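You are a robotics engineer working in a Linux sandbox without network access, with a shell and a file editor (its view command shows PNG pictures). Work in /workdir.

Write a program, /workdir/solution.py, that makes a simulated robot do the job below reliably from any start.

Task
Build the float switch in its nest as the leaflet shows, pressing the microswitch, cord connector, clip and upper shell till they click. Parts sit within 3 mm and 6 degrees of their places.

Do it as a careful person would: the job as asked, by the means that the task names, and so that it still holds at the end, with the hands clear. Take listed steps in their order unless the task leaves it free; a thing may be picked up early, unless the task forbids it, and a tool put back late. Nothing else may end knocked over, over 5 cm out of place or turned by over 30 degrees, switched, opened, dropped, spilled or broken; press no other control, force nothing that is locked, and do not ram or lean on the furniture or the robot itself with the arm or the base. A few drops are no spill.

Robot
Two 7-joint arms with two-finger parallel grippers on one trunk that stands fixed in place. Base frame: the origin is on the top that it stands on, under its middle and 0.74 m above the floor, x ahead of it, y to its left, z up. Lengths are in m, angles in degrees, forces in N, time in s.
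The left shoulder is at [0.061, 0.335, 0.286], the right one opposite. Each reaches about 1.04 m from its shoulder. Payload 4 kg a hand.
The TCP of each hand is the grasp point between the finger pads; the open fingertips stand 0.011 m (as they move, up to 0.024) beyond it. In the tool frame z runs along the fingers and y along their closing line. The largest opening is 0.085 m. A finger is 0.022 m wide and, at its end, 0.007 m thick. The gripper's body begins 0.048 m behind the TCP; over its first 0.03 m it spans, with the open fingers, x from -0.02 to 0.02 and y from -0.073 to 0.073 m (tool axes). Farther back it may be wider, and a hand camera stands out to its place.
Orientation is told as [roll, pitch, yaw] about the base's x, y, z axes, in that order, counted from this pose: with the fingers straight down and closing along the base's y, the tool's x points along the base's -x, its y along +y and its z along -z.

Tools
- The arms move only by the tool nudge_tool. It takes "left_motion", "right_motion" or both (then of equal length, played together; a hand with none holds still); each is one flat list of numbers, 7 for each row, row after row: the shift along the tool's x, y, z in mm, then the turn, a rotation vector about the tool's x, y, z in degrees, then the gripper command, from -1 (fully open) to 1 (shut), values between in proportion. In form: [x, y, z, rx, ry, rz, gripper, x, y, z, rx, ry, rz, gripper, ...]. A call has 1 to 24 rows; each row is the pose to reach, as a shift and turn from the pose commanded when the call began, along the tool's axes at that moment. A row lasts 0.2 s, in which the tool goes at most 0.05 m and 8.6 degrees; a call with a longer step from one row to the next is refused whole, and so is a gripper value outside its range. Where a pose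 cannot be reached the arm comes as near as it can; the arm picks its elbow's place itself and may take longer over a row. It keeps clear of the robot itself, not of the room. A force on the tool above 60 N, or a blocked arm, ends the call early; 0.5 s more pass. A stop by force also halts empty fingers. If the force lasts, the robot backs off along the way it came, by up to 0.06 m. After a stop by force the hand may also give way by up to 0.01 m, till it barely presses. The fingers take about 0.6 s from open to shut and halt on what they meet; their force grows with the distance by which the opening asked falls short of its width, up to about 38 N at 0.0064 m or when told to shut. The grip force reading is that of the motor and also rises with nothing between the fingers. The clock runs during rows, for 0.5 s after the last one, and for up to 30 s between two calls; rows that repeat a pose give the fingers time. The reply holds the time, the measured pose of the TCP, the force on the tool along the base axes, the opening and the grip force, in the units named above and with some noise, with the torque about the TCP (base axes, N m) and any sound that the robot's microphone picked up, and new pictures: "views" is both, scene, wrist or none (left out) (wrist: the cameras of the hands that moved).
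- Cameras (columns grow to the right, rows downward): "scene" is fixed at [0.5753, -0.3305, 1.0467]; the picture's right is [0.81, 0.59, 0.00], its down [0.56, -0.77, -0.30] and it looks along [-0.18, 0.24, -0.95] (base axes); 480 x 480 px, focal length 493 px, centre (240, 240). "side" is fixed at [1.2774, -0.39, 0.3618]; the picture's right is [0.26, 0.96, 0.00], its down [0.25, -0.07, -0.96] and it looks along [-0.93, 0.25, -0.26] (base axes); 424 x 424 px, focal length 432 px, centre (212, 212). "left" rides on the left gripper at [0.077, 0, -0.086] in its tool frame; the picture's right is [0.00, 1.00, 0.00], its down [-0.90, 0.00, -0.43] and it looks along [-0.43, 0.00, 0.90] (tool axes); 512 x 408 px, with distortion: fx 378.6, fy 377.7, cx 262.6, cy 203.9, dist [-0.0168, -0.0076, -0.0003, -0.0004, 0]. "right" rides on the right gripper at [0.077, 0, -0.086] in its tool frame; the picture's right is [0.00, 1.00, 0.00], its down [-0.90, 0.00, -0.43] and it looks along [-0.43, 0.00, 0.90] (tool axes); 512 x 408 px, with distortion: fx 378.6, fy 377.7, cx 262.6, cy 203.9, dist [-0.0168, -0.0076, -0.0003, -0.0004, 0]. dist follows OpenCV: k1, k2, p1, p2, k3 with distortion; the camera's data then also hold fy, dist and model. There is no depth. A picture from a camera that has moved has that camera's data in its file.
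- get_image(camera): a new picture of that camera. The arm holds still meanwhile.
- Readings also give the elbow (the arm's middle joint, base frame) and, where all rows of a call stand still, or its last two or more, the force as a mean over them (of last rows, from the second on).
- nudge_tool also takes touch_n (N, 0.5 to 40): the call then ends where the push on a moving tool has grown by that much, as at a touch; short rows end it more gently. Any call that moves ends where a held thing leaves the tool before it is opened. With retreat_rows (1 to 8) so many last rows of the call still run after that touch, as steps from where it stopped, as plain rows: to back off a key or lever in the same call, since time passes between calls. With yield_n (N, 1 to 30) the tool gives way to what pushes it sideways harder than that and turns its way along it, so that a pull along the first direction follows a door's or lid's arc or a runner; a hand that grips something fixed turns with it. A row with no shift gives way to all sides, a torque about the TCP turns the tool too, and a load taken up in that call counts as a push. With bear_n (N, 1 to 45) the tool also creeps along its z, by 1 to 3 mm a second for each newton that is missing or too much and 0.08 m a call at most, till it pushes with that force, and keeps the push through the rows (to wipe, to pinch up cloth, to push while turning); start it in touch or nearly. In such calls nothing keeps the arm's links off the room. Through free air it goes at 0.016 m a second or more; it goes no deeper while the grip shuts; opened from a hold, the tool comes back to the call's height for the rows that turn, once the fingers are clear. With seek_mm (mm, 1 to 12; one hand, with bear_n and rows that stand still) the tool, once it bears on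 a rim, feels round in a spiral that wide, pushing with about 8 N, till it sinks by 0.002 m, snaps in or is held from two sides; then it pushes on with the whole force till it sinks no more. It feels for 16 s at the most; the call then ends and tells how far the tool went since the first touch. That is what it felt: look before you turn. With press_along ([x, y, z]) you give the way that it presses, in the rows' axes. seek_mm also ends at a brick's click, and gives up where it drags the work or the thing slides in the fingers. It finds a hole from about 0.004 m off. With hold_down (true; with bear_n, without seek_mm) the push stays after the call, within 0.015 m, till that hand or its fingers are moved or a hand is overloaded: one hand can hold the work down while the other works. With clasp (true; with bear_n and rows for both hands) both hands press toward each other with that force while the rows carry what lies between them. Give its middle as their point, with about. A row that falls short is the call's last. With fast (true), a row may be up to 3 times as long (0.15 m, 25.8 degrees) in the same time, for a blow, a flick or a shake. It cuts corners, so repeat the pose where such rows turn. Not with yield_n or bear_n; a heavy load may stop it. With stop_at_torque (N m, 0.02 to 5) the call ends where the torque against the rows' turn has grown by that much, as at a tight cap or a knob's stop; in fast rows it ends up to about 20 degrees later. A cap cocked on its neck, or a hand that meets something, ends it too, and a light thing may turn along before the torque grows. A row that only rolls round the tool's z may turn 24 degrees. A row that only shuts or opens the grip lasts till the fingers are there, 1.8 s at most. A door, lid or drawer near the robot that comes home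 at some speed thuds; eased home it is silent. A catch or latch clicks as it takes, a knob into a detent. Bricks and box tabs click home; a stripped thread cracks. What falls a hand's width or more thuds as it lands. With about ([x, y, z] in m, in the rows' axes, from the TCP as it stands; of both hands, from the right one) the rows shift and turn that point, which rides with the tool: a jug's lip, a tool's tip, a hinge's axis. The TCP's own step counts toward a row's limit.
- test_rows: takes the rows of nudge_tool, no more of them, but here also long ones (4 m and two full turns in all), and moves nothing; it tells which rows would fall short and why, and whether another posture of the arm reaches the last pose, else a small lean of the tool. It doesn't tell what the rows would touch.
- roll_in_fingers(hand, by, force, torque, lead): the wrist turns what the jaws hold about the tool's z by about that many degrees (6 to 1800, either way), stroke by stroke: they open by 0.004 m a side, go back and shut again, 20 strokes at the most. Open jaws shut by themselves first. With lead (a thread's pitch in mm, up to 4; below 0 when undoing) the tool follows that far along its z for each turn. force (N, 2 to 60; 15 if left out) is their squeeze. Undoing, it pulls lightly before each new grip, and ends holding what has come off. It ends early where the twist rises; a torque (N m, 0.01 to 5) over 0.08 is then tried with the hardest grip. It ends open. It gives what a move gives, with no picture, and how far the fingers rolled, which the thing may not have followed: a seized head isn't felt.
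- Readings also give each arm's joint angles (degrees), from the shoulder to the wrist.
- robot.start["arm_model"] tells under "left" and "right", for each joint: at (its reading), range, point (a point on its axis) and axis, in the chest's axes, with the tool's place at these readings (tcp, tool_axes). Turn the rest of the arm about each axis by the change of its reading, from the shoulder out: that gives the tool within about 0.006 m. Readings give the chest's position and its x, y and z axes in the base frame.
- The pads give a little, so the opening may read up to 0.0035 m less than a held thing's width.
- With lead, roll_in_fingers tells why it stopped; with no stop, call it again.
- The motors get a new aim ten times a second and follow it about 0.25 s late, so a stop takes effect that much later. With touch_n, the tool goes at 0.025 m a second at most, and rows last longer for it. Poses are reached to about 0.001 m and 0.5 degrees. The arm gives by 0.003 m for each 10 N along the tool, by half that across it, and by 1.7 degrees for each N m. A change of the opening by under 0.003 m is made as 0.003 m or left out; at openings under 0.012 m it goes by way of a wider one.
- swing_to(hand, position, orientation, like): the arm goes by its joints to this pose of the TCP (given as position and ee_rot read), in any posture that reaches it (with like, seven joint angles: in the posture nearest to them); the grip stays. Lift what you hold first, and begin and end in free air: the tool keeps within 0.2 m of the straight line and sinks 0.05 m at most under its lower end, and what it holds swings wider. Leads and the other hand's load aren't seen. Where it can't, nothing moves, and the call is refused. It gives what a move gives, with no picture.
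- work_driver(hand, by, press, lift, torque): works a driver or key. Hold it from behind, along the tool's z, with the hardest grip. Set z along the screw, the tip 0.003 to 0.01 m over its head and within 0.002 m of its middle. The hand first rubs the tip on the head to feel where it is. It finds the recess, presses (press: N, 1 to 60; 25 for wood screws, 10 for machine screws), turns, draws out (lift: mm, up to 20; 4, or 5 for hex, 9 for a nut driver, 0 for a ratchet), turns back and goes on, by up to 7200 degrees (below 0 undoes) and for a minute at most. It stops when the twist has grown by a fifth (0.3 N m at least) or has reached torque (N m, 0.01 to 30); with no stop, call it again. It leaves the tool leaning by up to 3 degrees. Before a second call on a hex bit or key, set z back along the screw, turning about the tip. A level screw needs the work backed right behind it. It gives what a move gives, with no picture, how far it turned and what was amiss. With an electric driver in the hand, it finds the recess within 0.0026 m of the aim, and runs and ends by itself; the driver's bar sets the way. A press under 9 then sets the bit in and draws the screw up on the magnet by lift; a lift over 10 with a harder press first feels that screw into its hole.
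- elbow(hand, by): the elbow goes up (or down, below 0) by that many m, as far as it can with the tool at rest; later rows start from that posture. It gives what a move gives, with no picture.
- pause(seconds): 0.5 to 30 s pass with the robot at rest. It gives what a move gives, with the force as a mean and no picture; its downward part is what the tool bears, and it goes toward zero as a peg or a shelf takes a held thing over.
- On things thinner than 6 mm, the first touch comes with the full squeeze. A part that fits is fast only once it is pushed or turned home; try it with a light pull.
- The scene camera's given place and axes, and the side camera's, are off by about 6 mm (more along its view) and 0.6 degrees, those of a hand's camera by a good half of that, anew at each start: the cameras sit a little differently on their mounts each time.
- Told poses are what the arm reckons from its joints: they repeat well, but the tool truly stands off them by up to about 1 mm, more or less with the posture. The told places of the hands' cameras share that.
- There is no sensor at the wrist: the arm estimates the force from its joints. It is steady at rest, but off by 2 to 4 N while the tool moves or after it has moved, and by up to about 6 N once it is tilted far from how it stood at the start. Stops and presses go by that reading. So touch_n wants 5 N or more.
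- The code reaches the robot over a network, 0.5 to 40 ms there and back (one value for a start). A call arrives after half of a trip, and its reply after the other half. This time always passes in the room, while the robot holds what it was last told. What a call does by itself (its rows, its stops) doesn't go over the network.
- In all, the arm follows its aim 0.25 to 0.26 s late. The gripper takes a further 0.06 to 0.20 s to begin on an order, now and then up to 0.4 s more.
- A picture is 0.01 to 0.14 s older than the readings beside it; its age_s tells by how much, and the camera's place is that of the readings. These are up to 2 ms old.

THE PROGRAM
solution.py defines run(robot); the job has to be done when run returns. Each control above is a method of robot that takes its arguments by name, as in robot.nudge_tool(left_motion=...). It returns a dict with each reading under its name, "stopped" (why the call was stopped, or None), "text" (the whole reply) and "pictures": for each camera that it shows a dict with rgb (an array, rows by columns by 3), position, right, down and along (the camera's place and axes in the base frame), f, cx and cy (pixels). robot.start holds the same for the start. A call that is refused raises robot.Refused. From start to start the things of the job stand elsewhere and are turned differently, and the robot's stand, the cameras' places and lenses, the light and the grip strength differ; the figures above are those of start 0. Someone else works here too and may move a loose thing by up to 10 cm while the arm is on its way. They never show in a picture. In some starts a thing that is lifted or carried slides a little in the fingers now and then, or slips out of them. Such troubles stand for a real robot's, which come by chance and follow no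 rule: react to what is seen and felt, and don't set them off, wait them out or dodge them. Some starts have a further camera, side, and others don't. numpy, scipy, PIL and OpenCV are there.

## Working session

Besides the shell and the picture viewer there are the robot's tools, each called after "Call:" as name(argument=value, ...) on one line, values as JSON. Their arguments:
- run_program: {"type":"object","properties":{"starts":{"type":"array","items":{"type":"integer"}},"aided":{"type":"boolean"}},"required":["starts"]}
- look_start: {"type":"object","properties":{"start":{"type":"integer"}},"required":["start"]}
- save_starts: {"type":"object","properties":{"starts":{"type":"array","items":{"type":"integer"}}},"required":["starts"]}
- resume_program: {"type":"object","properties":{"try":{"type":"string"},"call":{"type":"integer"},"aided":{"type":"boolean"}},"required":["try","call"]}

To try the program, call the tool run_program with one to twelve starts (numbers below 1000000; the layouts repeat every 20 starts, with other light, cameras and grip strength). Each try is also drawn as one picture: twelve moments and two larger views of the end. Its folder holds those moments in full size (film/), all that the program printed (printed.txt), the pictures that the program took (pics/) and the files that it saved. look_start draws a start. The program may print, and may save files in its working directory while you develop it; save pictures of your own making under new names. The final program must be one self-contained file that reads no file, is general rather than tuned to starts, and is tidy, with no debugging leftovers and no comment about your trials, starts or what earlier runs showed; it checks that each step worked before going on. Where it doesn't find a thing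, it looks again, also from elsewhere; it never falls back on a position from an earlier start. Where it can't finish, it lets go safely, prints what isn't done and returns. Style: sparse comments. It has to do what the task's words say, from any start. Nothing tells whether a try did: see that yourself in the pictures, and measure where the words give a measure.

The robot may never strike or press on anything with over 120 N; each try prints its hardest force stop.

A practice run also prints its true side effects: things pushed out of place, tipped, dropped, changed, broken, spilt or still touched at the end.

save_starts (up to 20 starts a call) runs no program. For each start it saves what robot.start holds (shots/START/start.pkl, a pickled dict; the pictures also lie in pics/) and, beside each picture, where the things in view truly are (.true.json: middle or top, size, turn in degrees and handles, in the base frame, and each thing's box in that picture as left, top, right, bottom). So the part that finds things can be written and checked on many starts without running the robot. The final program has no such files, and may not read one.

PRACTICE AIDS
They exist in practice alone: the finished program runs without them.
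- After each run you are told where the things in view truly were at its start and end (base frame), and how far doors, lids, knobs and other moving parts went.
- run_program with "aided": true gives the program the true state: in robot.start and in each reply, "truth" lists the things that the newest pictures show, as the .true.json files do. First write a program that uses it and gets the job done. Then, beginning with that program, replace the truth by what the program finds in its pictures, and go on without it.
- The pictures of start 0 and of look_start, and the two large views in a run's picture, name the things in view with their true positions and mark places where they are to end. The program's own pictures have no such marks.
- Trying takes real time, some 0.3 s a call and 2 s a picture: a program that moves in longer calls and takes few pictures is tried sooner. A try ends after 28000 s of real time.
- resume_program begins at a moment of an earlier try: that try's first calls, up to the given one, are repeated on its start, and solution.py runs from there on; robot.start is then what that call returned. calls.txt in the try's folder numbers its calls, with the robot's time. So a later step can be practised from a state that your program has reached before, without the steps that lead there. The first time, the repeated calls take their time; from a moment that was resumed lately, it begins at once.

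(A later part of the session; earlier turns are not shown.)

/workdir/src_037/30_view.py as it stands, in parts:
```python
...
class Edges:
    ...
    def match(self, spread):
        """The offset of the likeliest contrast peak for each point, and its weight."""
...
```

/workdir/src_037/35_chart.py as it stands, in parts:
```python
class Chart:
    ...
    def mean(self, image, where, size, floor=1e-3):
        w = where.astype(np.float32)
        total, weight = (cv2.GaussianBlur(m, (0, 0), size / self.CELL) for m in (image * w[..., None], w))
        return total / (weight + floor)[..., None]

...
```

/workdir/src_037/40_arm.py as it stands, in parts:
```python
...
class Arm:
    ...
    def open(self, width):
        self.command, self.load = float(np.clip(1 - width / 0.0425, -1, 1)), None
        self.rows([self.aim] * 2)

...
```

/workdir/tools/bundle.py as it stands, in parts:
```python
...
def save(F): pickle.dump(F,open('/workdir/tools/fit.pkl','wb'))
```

View /workdir/runs/037_start67/film.png

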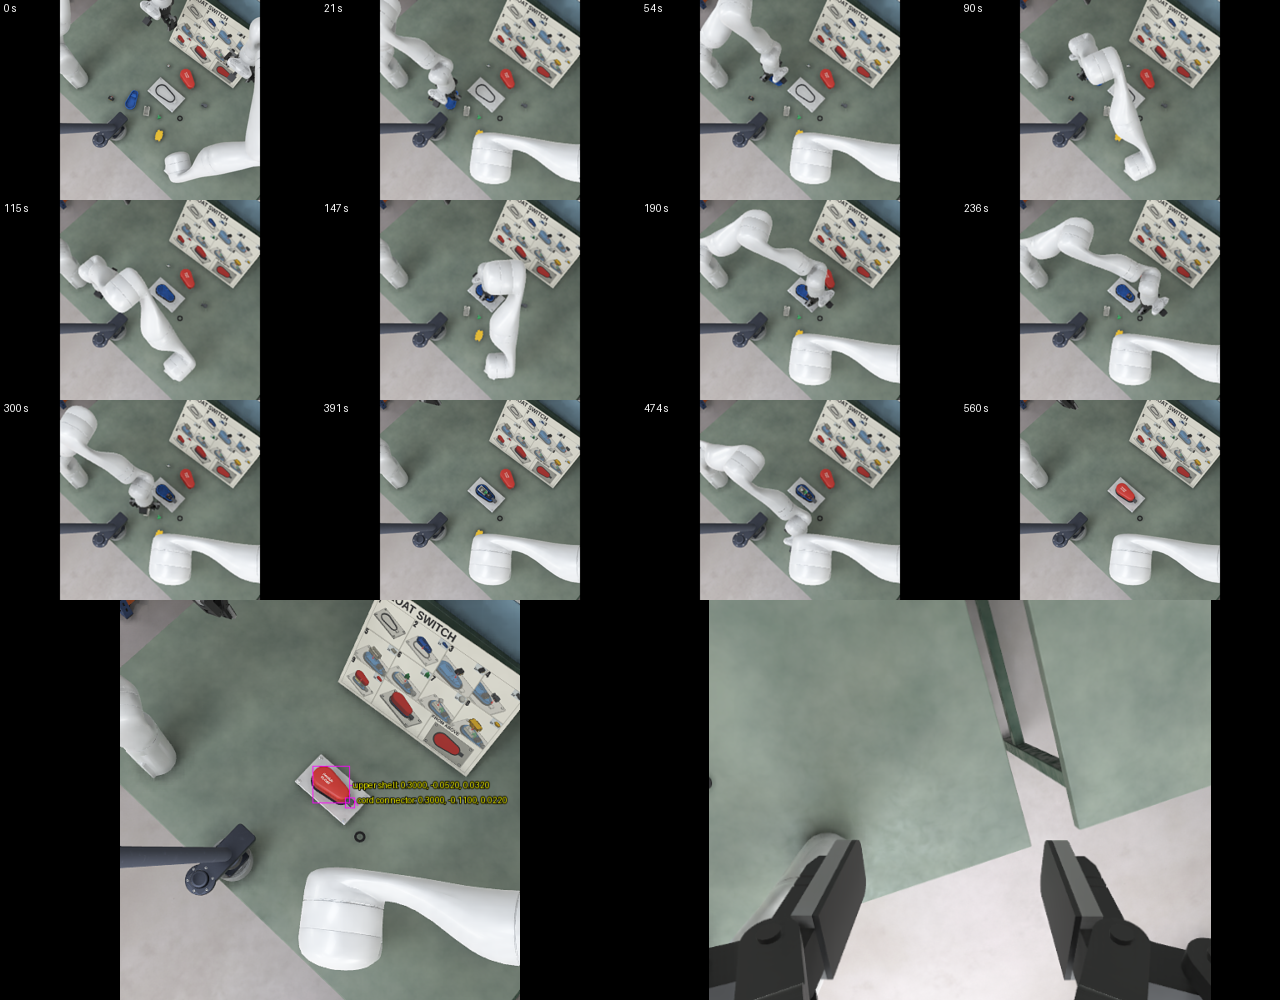

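```bash
cd /workdir && ls runs/037_start67 runs/037_start67/pics | tail -40; sed -n 261,320p runs/037_start67/notes.txt | cut -c1-200; cat src/25_parts.py | sed -n 95,168p; cat tools/dbg.py
```

```text
341_left.json
341_left.png
343_left.json
343_left.png
346_left.json
346_left.png
348_left.json
348_left.png
352_left.json
352_left.png
354_left.json
354_left.png
356_left.json
356_left.png
358_left.json
358_left.png
360_left.json
360_left.png
363_left.json
363_left.png
366_left.json
366_left.png
378_left.json
378_left.png
382_right.json
382_right.png
384_right.json
384_right.png
387_right.json
387_right.png
390_right.json
390_right.png
392_right.json
392_right.png
394_right.json
394_right.png
398_right.json
398_right.png
401_right.json
401_right.png
down (0.3 -0.2 1.3 | 0.0 0.1 -0.1) [-1.7 -0.4  3. ] proud 1.341
nest moved (0.1 -0.0 -0.2 | 0.0 -0.0 0.0) 0.85 / lower shell (-0.3 -0.1 0.0 | -0.0 -0.0 -0.3) 0.60 / ball cage (0.1 0.3 0.0 | -0.0 0.0 -0.3) 0.39
built clip (0.5 0.1 1.2 | -0.1 -0.5 0.0) 0.665 
   [nudge_tool t=497.2] stopped in row 11 (left hand): the force on the tool changed by as much as was asked; the commanded pose now lies on the row's line, as far along as the tool got
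press touch (-0.4 -0.6 -0.3 | -0.2 0.0 -0.0) [ 0.5 -0.6  0.4]
push 0.01 [ 0.2 -1.6 18.9] (-0.3 -0.2 0.3 | 0.2 0.6 -0.0)
push 0.013 [ 0.3 -2.1 24. ] (-0.7 -0.0 0.5 | 0.4 0.8 -0.0)
   [nudge_tool t=500.9] heard: snap
push 0.016 [ 0.1 -2.7 26.5] (-0.8 -0.0 1.3 | 0.4 0.8 -0.0)
===== upper shell 505.1 336
recognise upper shell 0.844 (434.5 -85.6 0.5 | 0.0 -0.0 -113.7) colour 0.372
grasp (0, 0) True right width 0.057 lie None
track (435.4 -84.1 -0.0 | 0.0 -0.0 -114.1) 0.937
track (435.2 -84.2 -0.2 | 0.0 -0.0 -114.2) 0.891
gripped (435.2 -83.9 -0.1 | 0.1 -0.1 -114.3) 0.902 width 0.057 in hand (-0.2 -0.1 0.1 | -0.1 0.2 -0.4)
in hand (0.2 0.1 -0.2 | 0.0 -0.0 0.3) kept 0.869 free 0.889 px 0.393 0.057
in hand (0.4 -0.0 -0.1 | 0.0 -1.1 0.0) kept 0.818 free 0.863 px 0.527 0.057
nest moved (-0.7 0.3 -0.5 | 0.0 -0.0 0.0) 0.75 / lower shell (-0.7 -0.2 -0.0 | 0.0 -0.0 -0.4) 0.64 / ball cage (-0.4 0.2 -0.0 | -0.0 -0.0 -0.2) 0.54
hover error (1.5 -0.3 57.4 | -0.1 -0.3 -0.1)
in hand (-0.1 0.1 0.0 | 0.0 -0.5 0.2) kept 0.824 free 0.886 px 0.703 0.057
nest moved (-0.0 0.1 -0.0 | 0.0 -0.0 0.0) 0.75 / lower shell (-0.7 -0.2 0.0 | -0.0 -0.0 -0.3) 0.63 / ball cage (-0.3 0.1 -0.0 | 0.0 0.0 -0.2) 0.08
hover error (1.2 -0.2 25.6 | -0.1 -0.3 -0.2)
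in hand (-0.1 0.1 -0.0 | 0.0 -0.2 0.3) kept 0.882 free 0.924 px 0.569 0.057
down (0.1 0.4 1.9 | 0.0 -0.1 -0.1) [0.1 0.8 3.1] proud 2.029
nest moved (-0.1 0.2 0.1 | 0.0 -0.0 0.0) 0.76 / lower shell (-0.7 -0.2 0.0 | -0.0 -0.0 -0.3) 0.00 / ball cage (-0.4 0.2 0.0 | -0.0 -0.0 -0.2) 0.00
built upper shell (0.2 0.6 1.8 | 0.6 -0.6 0.1) 0.921 
   [nudge_tool t=547.9] stopped in row 10 (right hand): the force on the tool changed by as much as was asked; the commanded pose now lies on the row's line, as far along as the tool got
press touch (0.3 -0.2 -0.9 | 0.1 0.0 0.0) [2.4 1.1 0.1]
push 0.01 [ 2.4  0.1 21.6] (0.6 -0.2 -0.4 | -0.3 0.2 -0.0)
   [nudge_tool t=550.5] heard: snap
push 0.013 [ 2.8 -0.1 27.8] (0.2 -0.2 0.7 | -0.4 0.2 -0.0)
ALL DONE
END sim time 559.6 calls 369 real 508
        """All the ways in which it can rest on the bench, with its middle over the origin."""
        return [np.eye(4)] if self.round else [turn(z=yaw) @ T for T in self.model.lies for yaw in range(0, 360, 12)]

    def distinct(self, hits, most, apart):
        """The poses of the first hits that differ from each other by some degrees or stand elsewhere."""
        kept, middle = [], np.r_[self.model.middle, 1]
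        for _, T in hits[:400]:
            twins = [T] if self.flip is None else [T, T @ self.flip]
            if len(kept) < most and all(min(angle(twin, S) for twin in twins) > apart
                                        or np.linalg.norm((T - S) @ middle) > 0.008 for S in kept):
                kept.append(T)
        return kept

    def mismatch(self, colour):
        strength = np.linalg.norm(self.colour[1:])
        slack = np.array([0.09 + 0.25 * strength, 0.015 + 0.22 * strength, 0.015 + 0.22 * strength])
        return (((colour - self.colour) / slack) ** 2).sum(-1)


def leaflet_parts():
    """The parts in the leaflet's order."""
    return [
        Part('lower shell', Model(lower_shell_solids()), place=(0, 0),
             grip=(-24, 6.5, 10), width=52, colour=(-0.3, -0.5, 0.66), core=17),
        Part('microswitch', Model(switch_solids()), place=(23, 10), press=1,
             grip=(0, 5, 6.5), width=28, colour=(-0.42, 0.11, 0.07), core=9),
        Part('cord connector', Model(connector_solids()), place=(56.3, 6), press=-6, entry=-0.8,
             grip=(8.5, 4, 11), width=16, colour=(-0.18, 0.05, 0.12), core=7),
        Part('ball cage', Model(cage_solids()), place=(-17.8, 4.2),
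             grip=(0, 10.8, 12), width=27, colour=(0.2, 0.08, 0.04), core=14),
        Part('striker', Model(striker_solids()), place=(3.8, 6.6), entry=-1.3,
             grip=(-5, 14.5, 15.5), width=18, colour=(-0.25, -0.6, -0.32), core=5),
        Part('steel ball', MirrorBall(9.5), place=(-21, 6.6), turns=range(0, 180, 20),
             grip=(0, 7, 8.3), width=19, colour=(0.25, 0.07, 0.08), core=5),
        Part('clip', Model(clip_solids()), place=(-17.8, 16), press=0, turns=(0, 180),
             grip=(0, 5, 11), width=33, colour=(0.1, 0.27, -1.15), core=12),
        Part('upper shell', Model(upper_shell_solids(), seam=13), place=(0, 9.5), press=0, entry=0.6,
             grip=(-24, 6, 15), width=57, colour=(-0.05, 1.0, 0.03), core=17)]


# ---------------------------------------------------------------- the gripper (mm, tool frame)

CAMERA = shift(0.0768, 0, -0.0861) @ turn(y=-25.49) @ turn(z=90)


def tip_reach(width):
    """How far the fingertips stand beyond the TCP at an opening (m)."""
    return math.sqrt(0.05715 ** 2 - (width / 2 - 0.0056) ** 2) - 0.03255


def pad_model(width):
    half, tip = width / 2 / MM, tip_reach(width) / MM
    a = np.radians(range(0, 91, 30))
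    side = np.vstack([[(11, tip - 37.5)], np.c_[6 + 5 * np.cos(a), tip - 5 + 5 * np.sin(a)]])
    outline = np.vstack([side, side[::-1] * [-1, 1]])
    return Model([loft([np.insert(outline, 1, y, axis=1) for y in sorted((s * (half + y0), s * (half + y1)))[::-1]])
                  for s in SIDES for y0, y1 in ((0, 1.55), (1.55, 6.6))])


def finger_model(width):
    """Blocks that cover the fingers, to tell what they hide."""
    half, tip = width / 2 / MM, tip_reach(width) / MM
    return Model([box(-x, x, s * half, s * (half + y), tip - z0, tip - z1) for s in SIDES
                  for x, y, z0, z1 in ((11, 6.6, 38, 0), (8, 15, 45, 6), (14, 42, 75, 39))])


def finger_points(width):
    """Points on the leading faces of the fingers."""
    half, tip = width / 2, tip_reach(width)
    return np.array([(x * MM, s * (half + y * MM), tip - z * MM) for s in SIDES
                     for xs, ys, z in ((11, (0, 6.6), 0), (8, (11, 15), 7), (14, (20, 31, 42), 39))
                     for x in np.linspace(-xs, xs, 5) for y in ys])




import pickle, time as _time
np.set_printoptions(precision=4, suppress=True, linewidth=170)
def note(*a):
    line = ' '.join(str(round(float(x), 3) if isinstance(x, (float, np.floating)) else x) for x in a)
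    with open('notes.txt', 'a') as f: f.write(line + '\n')
    if line.startswith(('TROUBLE no click', 'END')): print(line[:110], flush=True)
def pose_text(T):
    return '(%.1f %.1f %.1f | %.1f %.1f %.1f)' % (*T[:3, 3] * 1000, *Rotation.from_matrix(T[:3, :3]).as_euler('xyz', degrees=True))
_TRUTH = {}
VERBOSE = False
def truth_text(cell, p):
    t = _TRUTH.get(p.name.replace('clip', 'cage clip'))
    if not t: return ''
    c = apply(inv(cell.nest @ SEAT), t['centre']) * 1000
    return 'TRUE c(%.1f %.1f %.1f) yaw %.0f tilt %s z %s' % (*c, wrap(t['yaw'] - heading(cell.nest)), t['tilt'], t['foot_top_z'])
def truth_world(p):
    t = _TRUTH.get(p.name.replace('clip', 'cage clip'))
    return '' if not t else 'TRUE c(%.1f %.1f %.1f) yaw %s tilt %s z %s' % (*np.multiply(t['centre'], 1000), t['yaw'], t['tilt'], t['foot_top_z'])
_KEYS = ('hardest press', 'stops so far', 'time', 'left_', 'right_', 'left joints', 'right joints', 'chest', 'picture', 'truth')
def trace(cell, name, a):
    extra = [l for l in cell.last['text'].split('\n') if l and not l.startswith(_KEYS)]
    if extra: note('   [%s t=%.1f]' % (name, cell.last['time']), ' / '.join(extra)[:400])
_run = run
_CASES = []
_astray = Cell.recognise_astray
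def _spy_astray(cell, view, part):
    case = dict(part=part.name, first=len(cell.robot.log) - 1, nest=cell.nest, leaflet=cell.leaflet, side=view.arm.side,
                parts={p.name: (p.pose, p.spot) for p in cell.parts}, built=[p.name for p in cell.built], mount=view.arm.mount)
    t0 = _time.process_time()
    T = _astray(cell, view, part)
    case.update(second=len(cell.robot.log) - 1, found=T, truth=_TRUTH.get(part.name.replace('clip', 'cage clip')))
    note('astray took', _time.process_time() - t0, 'views', case['first'], case['second'])
    _CASES.append(case)
    return T
Cell.recognise_astray = _spy_astray
REPLAY = None
class _Spy:
    def __init__(s, robot):
        s.r = robot; s.start = robot.start; s.Refused = robot.Refused; s.log = []; s.old = []
        if REPLAY:
            import glob
            s.start, old = pickle.load(open(glob.glob('/workdir/runs/' + REPLAY[0])[0] + '/log.pkl', 'rb'))
            s.old = old[:REPLAY[1]]
    def __getattr__(s, k):
        def f(**a):
            if len(s.log) < len(s.old):
                k0, a0, o = s.old[len(s.log)]
                if k0 != k: raise SystemExit('replay diverged at %d: %s / %s' % (len(s.log), k0, k))
                if len(s.log) == len(s.old) - 1: note('>>>>> LIVE')
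            else:
                o = getattr(s.r, k)(**a)
            for t in o.get('truth', []) or []: _TRUTH[t['name']] = t
            s.log.append((k, a, o))
            return o
        return f
def run(robot):
    spy = _Spy(robot); t0 = _time.time()
    try:
        _run(spy)
    finally:
        note('END sim time', max([o.get('time', 0) for _, _, o in spy.log] + [0]), 'calls', len(spy.log), 'real', round(_time.time() - t0))
        pickle.dump(_CASES, open('cases.pkl', 'wb'))
        pickle.dump((dict(spy.start), spy.log), open('log.pkl', 'wb'))
```

```bash
cd /workdir && python3 -c "
from PIL import Image
n=['354_left','360_left','363_left','392_right']
ims=[Image.open(f'runs/037_start67/pics/{k}.png') for k in n]
W=Image.new('RGB',(1024,816))
for i,m in enumerate(ims): W.paste(m,(512*(i%2),408*(i//2)))
W.save('view/s67.png')"; tail -5 runs/037_start67/printed.txt | cut -c1-400
```

```text
Trouble: the cord connector does not go in
The float switch is built.
END sim time 559.6 calls 369 real 508
```

View /workdir/view/s67.png

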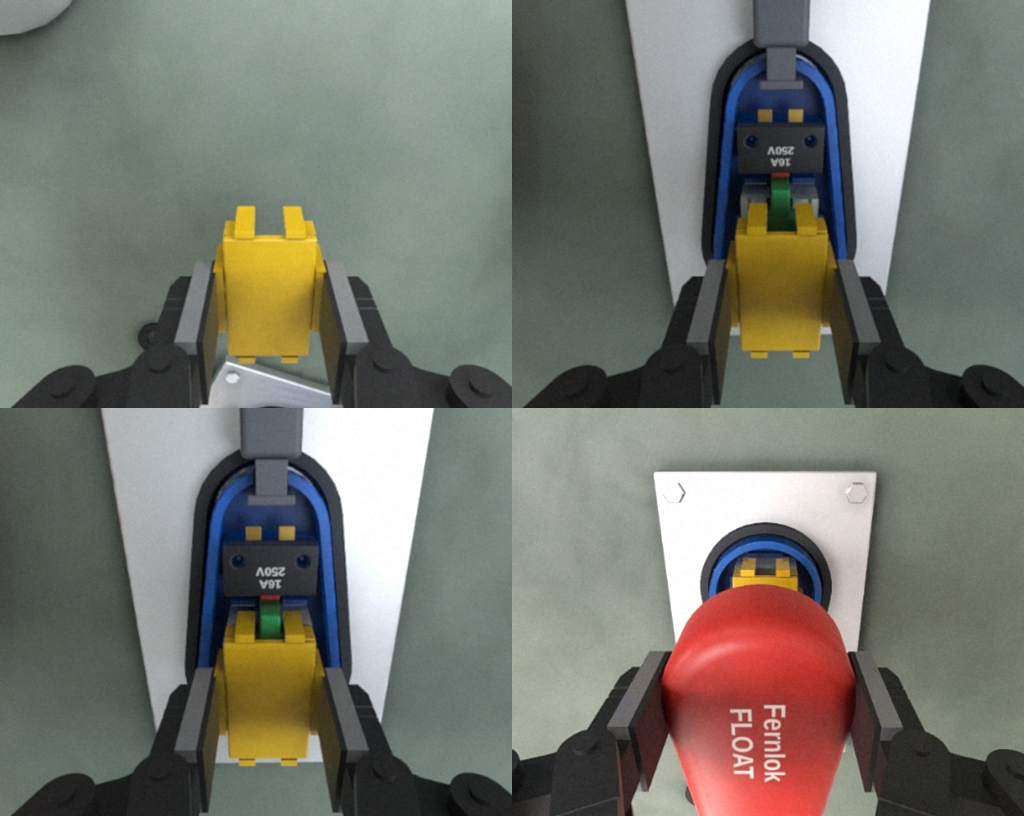

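```bash
cd /workdir && grep -n "mount" runs/037_start62/notes.txt; echo; for d in runs/036* runs/037*; do echo -n "$d: "; grep "^track" $d/notes.txt | awk '{printf "%s ", $4}'; echo; done; cat > tools/t_hover.py <<'E'
import glob,re,numpy as np,collections
D=collections.defaultdict(list)
ent={'cord connector':-0.8,'striker':-1.3,'upper shell':0.6}
for d in sorted(glob.glob('/workdir/runs/03[6-9]*')):
    part=None;h=None;side=None
    for l in open(d+'/notes.txt'):
        if l.startswith('====='): part=l[6:].rsplit(' ',2)[0]; first=True
        if l.startswith('grasp'): side=l.split()[4]
        m=re.match(r'hover error \((\S+) (\S+) (\S+) \| (\S+) (\S+) (\S+)\)',l)
        if m: h=np.array(m.groups(),float); h[0]-=ent.get(part,0)
        m=re.match(r'down \((\S+) (\S+) (\S+) \| (\S+) (\S+) (\S+)\)',l)
        if m and first:
            first=False
            D[part].append((d[-12:],side,h,np.array(m.groups(),float)))
allh=[];alld=[]
for p,v in D.items():
    h=np.array([x[2] for x in v]);dn=np.array([x[3] for x in v])
    print(p,len(v),'hover',h[:,:2].mean(0).round(2),h[:,:2].std(0).round(2),'down',dn[:,:2].mean(0).round(2),dn[:,:2].std(0).round(2),'corr',[round(np.corrcoef(h[:,k],dn[:,k])[0,1],2) for k in (0,1)], 'max',np.abs(h[:,:2]).max(0),np.abs(dn[:,:2]).max(0))
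E
python3 tools/t_hover.py
```

```text
3:mount left [ 2.2678 -4.6091 -2.7954] [-0.1416  0.1548 -0.0694] 0.709
4:mount left [ 2.3703 -4.4936 -2.507 ] [-0.1181  0.12    0.0015] 0.683
5:mount left [ 2.4137 -4.5726 -2.8764] [-0.0972  0.1028 -0.0051] 0.713
6:mount left [ 2.4773 -4.199  -2.3433] [0.0331 0.0693 0.0194] 0.712
20:mount right [ 1.8647  0.3232 -8.0439] [ 0.0927  0.217  -0.2107] 0.76
21:mount right [ 1.9071  0.2711 -8.351 ] [ 0.1044  0.2016 -0.1975] 0.765
22:mount right [ 2.0036  0.5102 -7.7842] [ 0.1816  0.1771 -0.0917] 0.744
23:mount right [ 1.881   0.407  -8.1732] [ 0.1877  0.2218 -0.1681] 0.722

runs/036_start33: 0.2 0.1 -0.2 -0.5 0.1 -0.1 0.1 -0.4 -0.0 -0.1 -0.1 -0.1 0.3 -0.4 -0.5 -0.4 
runs/036_start40: -1.5 -1.5 -0.1 -0.0 0.0 -0.3 -0.3 -0.6 -0.1 -0.2 -0.2 -0.3 -1.0 -1.3 -1.1 -1.3 -0.7 -0.7 
runs/036_start45: 0.0 0.1 0.0 -0.2 0.0 -0.2 0.2 -0.3 -0.2 -0.3 -0.4 -0.0 -0.1 -0.0 -0.2 -0.2 -0.1 -0.1 -0.4 -0.3 -0.0 -0.4 -0.3 -0.2 0.3 0.2 
runs/036_start46: -0.3 -0.5 -0.1 -0.3 0.1 -0.0 0.1 -0.6 -0.1 -0.1 -0.2 -0.3 -0.1 -0.1 -0.4 -1.1 -0.0 -0.3 -0.1 0.1 
runs/036_start48: -1.3 -1.1 -0.2 -0.3 0.0 0.0 0.1 -0.1 -0.1 -0.6 -0.0 0.0 -0.1 -0.1 -0.5 -1.0 0.0 0.2 
runs/036_start49: -0.8 -0.9 -0.1 -0.2 -0.0 -0.2 -0.2 -0.6 -0.1 -0.2 -0.0 -0.0 -0.1 -0.5 -0.6 -0.9 -0.9 -0.6 
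runs/036_start50: -0.3 -0.4 -0.3 -0.4 0.1 -0.1 0.3 0.3 -0.1 -0.1 -0.1 -0.2 -0.5 -0.4 -0.5 -0.6 
runs/036_start51: 0.2 0.5 0.2 0.1 -0.2 -0.6 0.0 0.0 0.7 0.1 -0.1 -0.2 -0.1 -0.2 -0.2 -0.1 -0.0 0.3 
runs/036_start52: 1.0 1.0 0.0 -0.0 0.1 0.4 0.5 0.0 -0.1 -0.1 -0.1 -0.1 -0.3 -0.6 0.2 0.4 
runs/036_start53: 0.7 1.0 0.0 -0.2 0.1 0.0 -0.1 -0.4 -0.0 -0.0 -0.1 -0.1 -0.2 -0.7 -0.3 -0.1 
runs/036_start54: 0.2 0.2 -0.1 0.0 -0.2 -0.3 0.1 0.1 0.6 0.7 -0.1 -0.1 -0.0 -0.0 0.3 -0.0 0.7 0.5 0.8 1.1 
runs/036_start55: 0.3 0.4 -0.1 -0.1 -0.3 -0.9 -0.4 -0.4 -0.1 -0.4 -0.4 -0.3 -0.1 -0.6 0.1 0.0 0.0 -0.0 -0.1 -0.2 -0.3 -0.4 0.5 0.2 -0.5 -0.4 0.6 0.7 
runs/037_start57: 0.1 0.3 -0.2 -0.4 0.1 0.1 0.5 0.3 15.1 14.8 13.3 13.6 -0.0 0.5 -0.1 -0.2 -0.1 -0.1 0.2 -0.5 0.2 0.7 
runs/037_start58: -0.2 -0.2 0.5 0.5 -0.1 -0.2 -0.0 -0.1 0.2 0.3 -0.0 -0.1 -0.1 -0.1 0.1 -0.5 -0.4 -0.3 
runs/037_start59: -1.2 -1.4 -0.2 -0.4 -0.0 -0.2 0.3 0.3 0.5 0.0 -0.1 -0.1 -0.1 -0.1 -0.3 -0.6 -1.0 -0.8 
runs/037_start60: -0.9 -1.1 -0.2 -0.2 0.0 -0.4 0.0 -0.7 -0.2 -0.3 -0.1 -0.1 -0.9 -1.4 -0.8 -1.3 -0.5 -0.3 
runs/037_start61: 0.6 0.4 0.1 -0.1 0.1 0.0 0.1 -0.3 -0.1 -0.3 -0.2 -0.3 0.4 -0.2 -0.5 -0.4 
runs/037_start62: -2.9 -4.1 -0.1 -0.1 -0.1 -0.1 -0.0 -0.0 0.6 0.5 -0.0 -0.1 -0.1 -0.1 0.3 0.1 -2.4 -3.1 -0.2 0.7 
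runs/037_start63: -1.2 -1.2 -0.2 -0.3 0.0 -0.0 0.6 0.3 -0.1 -0.1 -0.0 -0.0 0.1 -0.3 0.0 0.3 
runs/037_start64: -1.0 -1.0 -0.2 -0.5 -0.1 -0.4 -0.6 -0.6 -0.5 -0.8 -0.1 -0.2 -0.1 -0.2 -0.3 -0.2 -0.4 -0.6 
runs/037_start65: 0.6 0.5 0.1 0.0 0.0 -0.1 -0.1 -0.4 -0.1 -0.5 -0.3 0.1 -0.0 -0.0 -0.1 -0.2 0.3 0.1 -0.6 -0.5 0.4 0.8 
runs/037_start66: 0.3 0.1 0.4 -0.1 -0.3 -0.9 -1.1 0.0 -0.3 -0.2 -0.3 -0.1 -0.2 -0.0 -0.1 0.8 0.3 -0.3 -0.4 -0.7 -0.5 
runs/037_start67: 0.1 0.3 -0.5 -0.5 -0.1 -0.2 0.0 -0.0 0.1 -0.0 0.6 0.3 -0.1 -0.3 -0.1 -0.1 0.3 0.3 -0.0 -0.2 
runs/037_start68: -0.8 -0.8 -0.0 -0.3 0.0 -0.0 0.2 0.1 -0.1 -0.0 0.0 -0.1 -0.2 0.0 -0.4 -0.1 -0.1 
lower shell 24 hover [0.08 0.04] [0.44 0.38] down [ 0.1  -0.02] [0.28 0.3 ] corr [np.float64(0.48), np.float64(0.32)] max [1.4 1.5] [1.1 0.6]
microswitch 24 hover [-0.15 -0.04] [0.32 0.29] down [ 0.23 -0.04] [0.25 0.38] corr [np.float64(-0.03), np.float64(-0.34)] max [1.  0.6] [0.8 0.7]
cord connector 25 hover [ 0.1  -0.07] [0.48 0.28] down [0.29 0.15] [0.26 0.23] corr [np.float64(0.07), np.float64(0.04)] max [1.1 0.6] [0.9 0.6]
ball cage 24 hover [ 0.07 -0.05] [0.36 0.29] down [0.26 0.04] [0.32 0.35] corr [np.float64(0.24), np.float64(0.01)] max [0.7 0.8] [0.8 0.8]
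striker 24 hover [-0.01 -0.12] [0.4 0.3] down [ 0.14 -0.16] [0.29 0.26] corr [np.float64(0.25), np.float64(-0.04)] max [1.  0.8] [0.6 0.6]
steel ball 24 hover [-0.11 -0.02] [0.24 0.33] down [-0.11  0.1 ] [0.18 0.29] corr [np.float64(0.08), np.float64(0.19)] max [0.5 0.7] [0.4 0.6]
clip 24 hover [-0.07  0.02] [0.25 0.36] down [ 0.24 -0.06] [0.38 0.31] corr [np.float64(0.19), np.float64(0.29)] max [0.6 0.7] [0.8 0.6]
upper shell 25 hover [0.02 0.09] [0.36 0.28] down [0.51 0.07] [0.23 0.26] corr [np.float64(-0.03), np.float64(0.06)] max [1.  0.7] [1.  0.6]
```

```bash
cd /workdir && cat tools/off.py; cat src/30_view.py; sed -n 1,40p runs/037_start62/notes.txt | cut -c1-180; for d in runs/036* runs/037*; do echo -n "$d: "; grep "^mount" $d/notes.txt | tr -d '[]' | awk 'NR%4==0{printf "%s %s %s %s | ", $2,$3,$4,$5}'; echo; done
```

```text
# offline harness for the astray cases of a run
import sys,pickle,glob,time,os
sys.path.insert(0,'/workdir/tools')
from mont import mont
src=''.join(open(f).read() for f in sorted(glob.glob('/workdir/src/*.py')))
exec(compile(src,'src','exec'))
exec('def draw'+open('/workdir/tools/lib.py').read().split('def draw')[1])
np.set_printoptions(precision=3,suppress=True,linewidth=170)
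def note(*a): print('     ',*[round(float(x),3) if isinstance(x,(float,np.floating)) else x for x in a]) if VERBOSE else None
VERBOSE=True
def pose_text(T): return '(%.1f %.1f %.1f | %.1f %.1f %.1f)' % (*T[:3, 3] * 1000, *Rotation.from_matrix(T[:3, :3]).as_euler('xyz', degrees=True))
def truth_world(p): return ''
def truth_text(c,p): return ''
def trace(*a): pass
class Rob:
    class Refused(Exception): pass
def rundir(n): return glob.glob('/workdir/runs/%s*'%n)[0]
def setup(start,log,case):
    r=Rob(); r.start=start; r.log=[]; b=Builder(r); cell=b.cell
    cell.nest,cell.leaflet=case['nest'],case['leaflet']
    for p in cell.parts: p.pose,p.spot=case['parts'][p.name]
    cell.built=[p for n in case['built'] for p in cell.parts if p.name==n]
    arm=next(a for a in cell.arms if a.side==case['side']); arm.mount=case['mount']
    def view(i):
        cell.last=next(o for _,_,o in log[i::-1] if 'left_width' in o)
        return View(log[i][2]['pictures'][arm.side],arm)
    second=view(case['second']); first=view(case['first'])
    cell.look_at=lambda *a,**k: second
    return b,cell,next(p for p in cell.parts if p.name==case['part']),first,second
def cases(n):
    d=rundir(n); start,log=pickle.load(open(d+'/log.pkl','rb'))
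    for c in pickle.load(open(d+'/cases.pkl','rb')): yield c,setup(start,log,c)
def sheet(ims,path='/workdir/view/a.png',n=4,size=300):
    ims=[cv2.resize(i,(size,size),interpolation=cv2.INTER_AREA) for i in ims]
    while len(ims)%n: ims.append(np.zeros((size,size,3),np.uint8))
    cv2.imwrite(path,np.vstack([np.hstack(ims[i:i+n]) for i in range(0,len(ims),n)]))
class FakeArm:
    def __init__(s,p): s.width,s.mount,s.side=p['width'],p['mount'],p['side']
def mkview(p): return View(p['pic'],FakeArm(p))
def dataset(name): return pickle.load(open('/workdir/view/set_%s.pkl'%name.replace(' ','_'),'rb'))
PARTS={p.name:p for p in leaflet_parts()}
# ---------------------------------------------------------------- pictures

FLAT = (4, 4, 0.5, 0.1, 0.1, 8)
CHANCE = 0.2


def log_colour(rgb):
    r, g, b = np.moveaxis(np.log(rgb + 8), -1, 0)
    return np.stack([(r + g + b) / 3, r - g, b - g], axis=-1).astype(np.float32)


def bench_colour(colours):
    """The bench is the greenest large surface in a picture."""
    if len(colours) < 50:
        return np.zeros(3, np.float32)
    grey = colours[:, 1] + colours[:, 2]
    bench = np.median(colours[grey <= np.percentile(grey, 50)], axis=0)
    off = np.linalg.norm(colours[:, 1:] - bench[1:], axis=1)
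    return np.median(colours[off <= max(0.05, off.min())], axis=0)


class View:
    """A picture with its camera; a hand camera's pose follows its arm's calibration."""

    def __init__(self, picture, arm=None):
        axes = np.array([picture['right'], picture['down'], picture['along']], float).T
        self.told = frame(Rotation.from_matrix(axes).as_matrix(), picture['position'])
        self.arm, self.body = arm, None
        self.f = np.array([picture['f'], picture.get('fy', picture['f'])], float)
        self.c = np.array([picture['cx'], picture['cy']], float) - (0 if arm else 0.5)
        self.dist = np.array(picture.get('dist', np.zeros(5)), float)
        self.rgb = np.asarray(picture['rgb'])[..., :3].astype(np.float32)
        self.size = np.array(self.rgb.shape[1::-1])
        light = self.rgb.mean(2)
        r, g, b = self.rgb.transpose(2, 0, 1) / (light + 25)
        tint = cv2.GaussianBlur(np.dstack([r - g, (r + g) / 2 - b]), (0, 0), 0.9)
        shade = cv2.GaussianBlur(2 * np.sqrt((light + 25) / 130), (0, 0), 0.6)
        self.features = np.dstack([shade, 1.3 * tint[..., 0], 0.9 * tint[..., 1]])
        self.tool = self.told @ inv(CAMERA)
        self.fingers = finger_model(arm.width).faces(self.tool) if arm else np.zeros((0, 3, 3))

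    @property
    def pose(self):
        return self.told @ self.arm.mount if self.arm else self.told

    def oriented(self):
        """Saturated contrast across eight directions, spread by a pixel or two."""
        gx, gy = (cv2.Sobel(self.features, cv2.CV_32F, *d) / 8 for d in ((1, 0), (0, 1)))
        c = np.array([np.linalg.norm(gx * math.cos(a) + gy * math.sin(a), axis=2) for a in np.arange(8) * np.pi / 8])
        c = np.maximum(c - 0.5 * np.roll(c, 4, axis=0), 0)
        return np.array([cv2.GaussianBlur(cv2.dilate(m, np.ones((3, 3))), (0, 0), 0.8) for m in c / (c + 0.04)])

    def pixels(self, cam):
        x, y = (cam[..., :2] / np.maximum(cam[..., 2:], 0.01)).T
        k1, k2, p1, p2, k3 = self.dist
        r2 = np.minimum(x * x + y * y, 1.5)
        s = 1 + r2 * (k1 + r2 * (k2 + r2 * k3))
        bent = np.array([x * s + 2 * p1 * x * y + p2 * (r2 + 2 * x * x),
                         y * s + 2 * p2 * x * y + p1 * (r2 + 2 * y * y)])
        return bent.T * self.f + self.c

    def project(self, pts):
        return self.pixels(apply(inv(self.pose), pts))

    def ground(self, uv, z=0.0):
        """Where the rays through pixels meet a level plane."""
        K = np.array([[self.f[0], 0, self.c[0]], [0, self.f[1], self.c[1]], [0, 0, 1]])
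        xy = cv2.undistortPoints(np.array(uv, float).reshape(-1, 1, 2), K, self.dist)[:, 0]
        T = self.pose
        rays = np.c_[xy, np.ones(len(xy))] @ T[:3, :3].T
        return (T[:3, 3] + rays * ((z - T[2, 3]) / np.minimum(rays[:, 2:], -0.01))).reshape(*np.shape(uv)[:-1], 3)

    def inside(self, uv, margin=0):
        return np.all((uv >= margin) & (uv <= self.size - 1 - margin), axis=-1)

    def covered(self, spheres=(), faces=()):
        """A mask of the pixels behind the fingers, some spheres and some triangles."""
        mask = np.zeros(self.size[::-1], np.uint8)
        for *centre, radius in spheres:
            x, y, z = apply(inv(self.pose), centre)
            if z > radius and math.hypot(x, y) < 1.2 * z:
                u, v = self.project([centre])[0]
                cv2.circle(mask, (int(u), int(v)), int(self.f[0] * radius * math.hypot(x, y, z) / z ** 2), 1, -1)
        triangles = np.vstack([self.fingers, *faces])
        cam = apply(inv(self.pose), triangles.reshape(-1, 3))
        uv = np.clip(self.pixels(cam), -3000, 3000).reshape(-1, 3, 2)
        for corners in uv[(cam[:, 2].reshape(-1, 3) > 0.01).all(1)]:
            cv2.fillConvexPoly(mask, np.round(corners).astype(np.int32), 1)
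        return cv2.dilate(mask, np.ones((3, 3))).astype(np.float32)

    def sample(self, image, uv):
        flat = uv.reshape(-1, uv.shape[-2], 2).astype(np.float32)
        out = cv2.remap(image, flat[..., 0], flat[..., 1], cv2.INTER_LINEAR, borderMode=cv2.BORDER_REPLICATE)
        return out.reshape(uv.shape[:-1] + image.shape[2:])


class Edges:
    """A model's visible edge points in one view, with the picture's contrast across each."""
    STEP = 0.5

    def __init__(self, view, model, T, reach, others=(), spacing=3.5):
        self.view, self.reach = view, reach
        eye = view.pose[:3, 3]
        local_eye = apply(inv(T), eye)
        self.scale = np.linalg.norm(local_eye - model.middle) / view.f[0]
        local, along = model.outline(local_eye, spacing * self.scale)
        pts = apply(T, local)
        uv = view.project(pts)
        tangent = unit(view.project(apply(T, local + 1e-4 * along)) - uv)
        normal = tangent[:, ::-1] * [1, -1]
        keep = view.inside(uv, 4) & ~hidden(eye, pts, model.faces(T))
        cover = np.vstack([view.fingers, *others])
        if len(cover) and keep.any():
            across = normal @ view.pose[:3, :2].T * 2.5 * self.scale
            lifted = pts + unit(eye - pts) * 0.001
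            keep &= ~(hidden(eye, lifted + across, cover) | hidden(eye, lifted - across, cover))
        self.local, self.uv, self.normal, tangent = local[keep], uv[keep], normal[keep], tangent[keep]
        self.offsets = np.arange(-reach - 1, reach + 1.01, self.STEP)
        self.contrast = np.zeros((len(self.uv), len(self.offsets)))
        if reach and len(self.uv):
            spots = self.uv[:, None] + self.offsets[None, :, None] * self.normal[:, None]
            profile = np.mean([view.sample(view.features, spots + k * tangent[:, None])
                               for k in (-1.5, -0.5, 0.5, 1.5)], axis=0)
            self.contrast[:, 1:-1] = np.linalg.norm(profile[:, 2:] - profile[:, :-2], axis=2)

    def cells(self):
        """The direction, row and column of each point in the view's oriented contrast."""
        u, v = np.round(self.uv).astype(int).T
        return np.round(np.arctan2(self.normal[:, 1], self.normal[:, 0]) * 8 / np.pi).astype(int) % 8, v, u

    def moved(self, T):
        """How far each point lies along its normal at another pose, in pixels."""
        return ((self.view.project(apply(T, self.local)) - self.uv) * self.normal).sum(1)

    def match(self, spread):
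        """The offset of the likeliest contrast peak for each point, and its weight."""
        c = self.contrast
        peak = np.zeros(c.shape, bool)
        peak[:, 2:-2] = (c[:, 2:-2] >= c[:, 1:-3]) & (c[:, 2:-2] > c[:, 3:-1])
        merit = peak * c / (c + 0.1) * np.exp(-0.5 * (self.offsets / spread) ** 2)
        k = np.clip(merit.argmax(1), 1, c.shape[1] - 2)
        i = np.arange(len(c))
        a, b, e = c[i, k - 1], c[i, k], c[i, k + 1]
        fine = np.clip(0.5 * (a - e) / np.minimum(a - 2 * b + e, -1e-6), -0.5, 0.5)
        return self.offsets[k] + fine * self.STEP, (merit[i, k] > 0) * b ** 2 / (b ** 2 + 0.04 ** 2)


def fit(views, model, T, sigma, anchor=None, others=(), spreads=(3, 2, 1.3, 1, 0.8)):
    """The pose near T that lays a model's edges on the pictures' edges, and the share of them found.

    sigma is how far T may be off (mm and degrees) along and about the anchor's axes.
    """
    anchor = T if anchor is None else anchor
    scale = np.r_[np.multiply(sigma[:3], MM), np.radians(sigma[3:])]
    x, found = np.zeros(6), [0.0]

    def at(x):
        return anchor @ twist(x * scale) @ inv(anchor) @ T

    for spread in spreads:
        H, b, found = np.eye(6), -x, []
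        for view in views:
            edges = Edges(view, model, at(x), int(2 * spread + 2), others)
            if len(edges.uv) > 5:
                d, w = edges.match(spread)
                found += list(w * np.exp(-0.5 * (d / 0.7) ** 2))
                w = w / (1 + (d / (0.6 * spread)) ** 2) ** 2
                J = np.array([edges.moved(at(x + 0.01 * u)) for u in np.eye(6)]) / 0.01
                H, b = H + (J * w) @ J.T, b + J @ (w * d)
        x = x + np.linalg.solve(H, b)
    return at(x), float(np.sum(found) / max(len(found), 25))


def matches(view, model, poses, reach, others=(), level=True):
    """Slides each pose over the picture by up to reach (m), level or square to the view; its best score and place."""
    eye = view.pose[:3, 3]
    r = int(np.clip(reach * view.f[0] / np.linalg.norm(eye - poses[0][:3, 3]), 2, 70))
    windows = np.lib.stride_tricks.sliding_window_view(
        np.pad(view.oriented, ((0, 0), (r, r), (r, r))), (2 * r + 1, 2 * r + 1), axis=(1, 2))
    for T in poses:
        edges = Edges(view, model, T, 0, others, spacing=3 + np.ptp(model.vertices) / 0.04)
        if len(edges.uv) < 8:
            yield -math.inf, T
            continue
        score = (windows[edges.cells()].sum(0) - CHANCE * len(edges.uv)) / math.sqrt(len(edges.uv))
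        best = np.array(np.unravel_index(score.argmax(), score.shape))[::-1] - r
        middle = apply(T, model.middle)
        if level:
            by = view.ground(view.project(middle[None]) + best, middle[2])[0] - middle
        else:
            by = view.pose[:3, :2] @ (best / view.f) * ((middle - eye) @ view.pose[:3, 2])
        yield float(score.max()), shift(*by) @ T


def ranked(hits):
    return sorted(hits, key=lambda hit: -hit[0])


def search(*arguments, **options):
    """The pose that matches best."""
    return ranked(matches(*arguments, **options))[0][1]


def refine(view, model, T, reach, sigma, others=(), yaws=(0,)):
    """Short searches about a pose, each followed by a fit with sigma along the base's axes; the best of them."""
    hits = matches(view, model, [shift(*T[:3, 3]) @ turn(z=a) @ frame(T[:3, :3]) for a in yaws], reach, others)
    return best_of(fit([view], model, T, sigma, shift(*T[:3, 3]), others) for _, T in hits)


def best_of(results):
    return max(results, key=lambda result: result[1])


def backward(view, part, T, share, others=()):
    """Whether a picture shows a part rather the other way round than in a pose that has some share of its edges."""
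    _, turned = fit([view], part.model, T @ part.half_turn, (1.5,) * 6, others=others)
    return len(part.turns) == 1 and turned > share + 0.04


def sift(view, part, bench, known):
    """The view with only the edges that lie near a part's colour and belong to no known model."""
    colour = part.round | (part.mismatch(log_colour(cv2.GaussianBlur(view.rgb, (0, 0), 1)) - bench) < 25)
    taken = np.zeros(view.oriented.shape, bool)
    for model, T in known:
        taken[Edges(view, model, T, 0, spacing=1).cells()] = True
    sifted = copy.copy(view)
    sifted.oriented = (view.oriented * ndimage.maximum_filter(colour, 7)
                       * ~ndimage.maximum_filter(taken, (3, 5, 5), mode='wrap'))
    return sifted


def stereo(views, model, poses, reach):
    """Each pose moved to where two views agree on it, with its score."""
    eyes = np.array([view.pose[:3, 3] for view in views])
    for (first, A), (second, B) in zip(*(matches(view, model, poses, reach, level=False) for view in views)):
        rays = unit([apply(A, model.middle), apply(B, model.middle)] - eyes)
        a, b = eyes + np.linalg.lstsq(rays.T * [1, -1], eyes[1] - eyes[0], rcond=None)[0][:, None] * rays
        miss = max(0, np.linalg.norm(a - b) / MM - 2)
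        yield first + second - miss / 2, shift(*(a + b) / 2 - apply(A, model.middle)) @ A


def tumble(views, part, middle):
    """Poses of a part with its middle near a point, turned anyhow, that two views agree on; the best first."""
    model, rng = part.model, np.random.default_rng(0)
    turns = [T[:3, :3] for T in part.lies()] + list(Rotation.random(1500 * part.small, rng).as_matrix())
    hits = ranked(stereo(views, model, [frame(R, middle - R @ model.middle) for R in turns], 0.016))
    for spread in np.radians([] if part.round else [9, 6, 3]):
        parents = part.distinct(hits, 12, 15)
        poses = [T @ shift(*model.middle) @ twist(np.r_[0, 0, 0, rng.normal(0, spread, 3)]) @ shift(*-model.middle)
                 for T in parents for _ in range(25)]
        hits = ranked(stereo(views, model, parents + poses, 0.005))
    return part.distinct(hits, 6, 15)


def agreement(views, model, T, others):
    """How much some views speak for a pose, and the share of its edges that they show; each may be a little off."""
    counts = [len(Edges(view, model, T, 0, others).uv) for view in views]
    shares = [fit([view], model, T, (1, 1, 0.2, 0.1, 0.1, 0.1), shift(*T[:3, 3]), others)[1] for view in views]
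    return np.subtract(shares, CHANCE / 2) @ np.sqrt(counts), np.mean(shares)


def surface_colour(view, model, T, others):
    """The mean colour of a picture where a model would show."""
    faces, eye = model.faces(T), view.pose[:3, 3]
    pts = np.einsum('kc,fcx->kfx', 0.2 + 0.4 * np.eye(3), faces).reshape(-1, 3)
    areas = np.tile(np.cross(faces[:, 1] - faces[:, 0], faces[:, 2] - faces[:, 0]), (3, 1))
    uv = view.project(pts)
    seen = view.inside(uv) & ~hidden(eye, pts, np.vstack([view.fingers, *others]))
    weights = np.maximum((areas * (eye - pts)).sum(1), 0) * seen
    return weights @ log_colour(view.sample(view.rgb, uv)) / (weights.sum() + 1e-15)


def print_shows(view, T):
    """Above zero if the top of a microswitch in some pose shows its white print, below if it is plain."""
    if unit(view.pose[:3, 3] - T[:3, 3]) @ T[:3, 2] < 0.25:
        return 0
    patches = (np.array(list(itertools.product(range(-6, -1), ys, [10.3]))) * MM
               for ys in (range(-4, 5), (-10, -9, -8, 8, 9, 10)))
    middle, sides = (view.sample(view.rgb, view.project(apply(T, patch))).mean() for patch in patches)
    return math.log((middle + 8) / (sides + 8)) - 0.12


nest (505.4 -52.1 0.0 | 0.0 0.0 -2.0) 0.836
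leaflet (497.4 211.9 0.0 | 0.0 0.0 -5.0) 0.935
mount left [ 2.2678 -4.6091 -2.7954] [-0.1416  0.1548 -0.0694] 0.709
mount left [ 2.3703 -4.4936 -2.507 ] [-0.1181  0.12    0.0015] 0.683
mount left [ 2.4137 -4.5726 -2.8764] [-0.0972  0.1028 -0.0051] 0.713
mount left [ 2.4773 -4.199  -2.3433] [0.0331 0.0693 0.0194] 0.712
nest (502.5 -50.4 0.2 | 0.0 0.0 -0.2) 0.716 [0.72, 0.31]
spot lower shell [ 0.3464 -0.0991  0.    ] [0.4]
spot microswitch [ 0.2679 -0.052   0.    ] [0.5, 5.2, 6.3]
spot cord connector [0.5216 0.0411 0.    ] [0.2, 5.0, 5.1]
spot ball cage [0.386  0.1443 0.    ] [0.0, 2.1, 2.1]
spot striker [0.2027 0.0086 0.    ] [0.1, 14.2, 14.4]
spot steel ball [0.5648 0.0434 0.    ] [0.9, 2.8, 2.8]
spot clip [0.7234 0.0625 0.    ] [0.2]
spot upper shell [ 0.7027 -0.0555  0.    ] [0.5, 15.7, 16.0]
===== lower shell 17.7 15
recognise lower shell 0.662 (349.8 -112.3 0.2 | 0.0 -0.0 -91.8) colour 0.04
recognise microswitch 0.71 (273.6 -53.5 0.2 | 0.0 -0.0 -0.1) colour 0.1
grasp (0, 0) True right width 0.052 lie None
mount right [ 1.8647  0.3232 -8.0439] [ 0.0927  0.217  -0.2107] 0.76
mount right [ 1.9071  0.2711 -8.351 ] [ 0.1044  0.2016 -0.1975] 0.765
mount right [ 2.0036  0.5102 -7.7842] [ 0.1816  0.1771 -0.0917] 0.744
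mount right [ 1.881   0.407  -8.1732] [ 0.1877  0.2218 -0.1681] 0.722
track (351.5 -113.0 -2.9 | 0.0 0.1 -91.8) 0.687
NOTE resync (-1.3 -1.7 -0.1 | -0.1 -0.3 0.2)
track (351.4 -113.8 -4.1 | 0.0 0.2 -91.8) 0.733
gripped (351.1 -114.1 -4.0 | 0.2 0.1 -91.4) 0.691 width 0.052 in hand (-0.5 0.1 0.2 | 0.2 -0.2 0.1)
in hand (0.0 -0.0 0.0 | -0.0 0.0 0.0) kept 0.675 free 0.675 px 0.123 0.052
in hand (0.9 0.1 -1.6 | -0.1 3.8 0.3) kept 0.331 free 0.667 px 5.959 0.052
SLID (0.9 0.1 -1.6 | -0.1 3.8 0.3) kept 0.331 free 0.667 px 5.959 
nest moved (4.4 0.8 -2.2 | -0.0 -0.0 0.3) 0.44
hover error (2.2 1.8 51.5 | -0.0 3.8 -0.1)
in hand (-0.0 -0.0 -0.0 | -0.1 0.0 0.1) kept 0.651 free 0.658 px 0.117 0.052
nest moved (2.9 1.9 -0.1 | 0.0 -0.0 -0.1) 0.40
hover error (1.4 1.5 8.8 | 0.2 -0.1 -0.2)
in hand (-0.4 -0.0 0.3 | -0.1 0.2 0.0) kept 0.675 free 0.696 px 0.372 0.052
down (1.1 0.6 -1.2 | 0.1 -0.1 -0.1) [ 2.  -2.4  2.8] proud -1.109
nest moved (1.3 0.8 -1.5 | -0.0 0.0 -0.6) 0.43 / lower shell (0.1 -0.0 -0.0 | 0.0 0.0 0.2) 0.41
built lower shell (2.3 0.3 -2.6 | 0.4 0.4 0.0) 0.744 
nest moved (1.1 -0.8 -2.2 | 0.0 0.0 0.1) 0.60 / lower shell (0.2 0.2 -0.1 | 0.0 -0.0 -0.1) 0.66
runs/036_start33: left 3.0595 -0.3524 -2.6454 | right 1.6077 -1.301 1.6318 | 
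runs/036_start40: right -1.5496 3.1781 2.4445 | left 0.455 1.584 0.2319 | 
runs/036_start45: left 5.0697 1.6633 -3.0042 | right 2.6733 0.0436 6.765 | 
runs/036_start46: left 0.2377 -0.4103 -1.9478 | right -1.1966 2.3424 -2.6663 | 
runs/036_start48: left 0.7824 0.8378 6.5633 | right -0.9284 2.6221 -3.3847 | 
runs/036_start49: right -0.7906 -2.6271 -1.7221 | left -1.5029 1.7473 0.5164 | 
runs/036_start50: left -0.1969 0.9259 -4.4703 | right 0.271 2.8723 -1.4561 | 
runs/036_start51: left -0.3612 1.4666 4.9007 | right -1.3253 0.0432 7.5782 | 
runs/036_start52: left 3.5674 1.4964 -0.7534 | right -0.7168 1.5942 0.3925 | 
runs/036_start53: left 0.7545 0.329 -1.0355 | right 1.137 1.0505 -2.0443 | 
runs/036_start54: left -2.7996 -3.1341 -0.8491 | right 1.846 1.1468 -2.835 | 
runs/036_start55: left 1.5532 2.0507 -4.1815 | right -2.8247 1.539 4.731 | 
runs/037_start57: left 1.3389 0.3469 0.8873 | right 3.7631 -2.9335 -2.2272 | 
runs/037_start58: left -0.3752 0.3772 -6.2417 | right -1.7627 -1.0312 1.0534 | 
runs/037_start59: left 0.1294 1.1875 0.9332 | right -1.7458 4.2439 -1.9155 | 
runs/037_start60: left -1.8589 -4.7116 -0.8477 | right -3.7871 -0.895 7.5933 | 
runs/037_start61: left 2.2564 1.9145 4.0633 | right -0.9283 -1.8402 -7.6891 | 
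runs/037_start62: left 2.4773 -4.199 -2.3433 | right 1.881 0.407 -8.1732 | 
runs/037_start63: left -1.2066 0.4199 -1.6135 | right 2.8605 -2.8357 2.8619 | 
runs/037_start64: right -0.1247 1.6824 -1.7306 | left -0.3514 1.8831 -2.8908 | 
runs/037_start65: left 1.5297 -0.2171 -3.8249 | right -3.344 -0.1233 -0.8967 | 
runs/037_start66: left 1.1214 -0.7386 -2.316 | right 0.2193 1.4796 -6.5389 | 
runs/037_start67: left -2.3338 -3.6882 6.2601 | right 4.56 3.0923 2.5193 | 
runs/037_start68: left -1.6148 2.5285 -6.1261 | right 0.8821 -5.1703 -0.7715 | 
```

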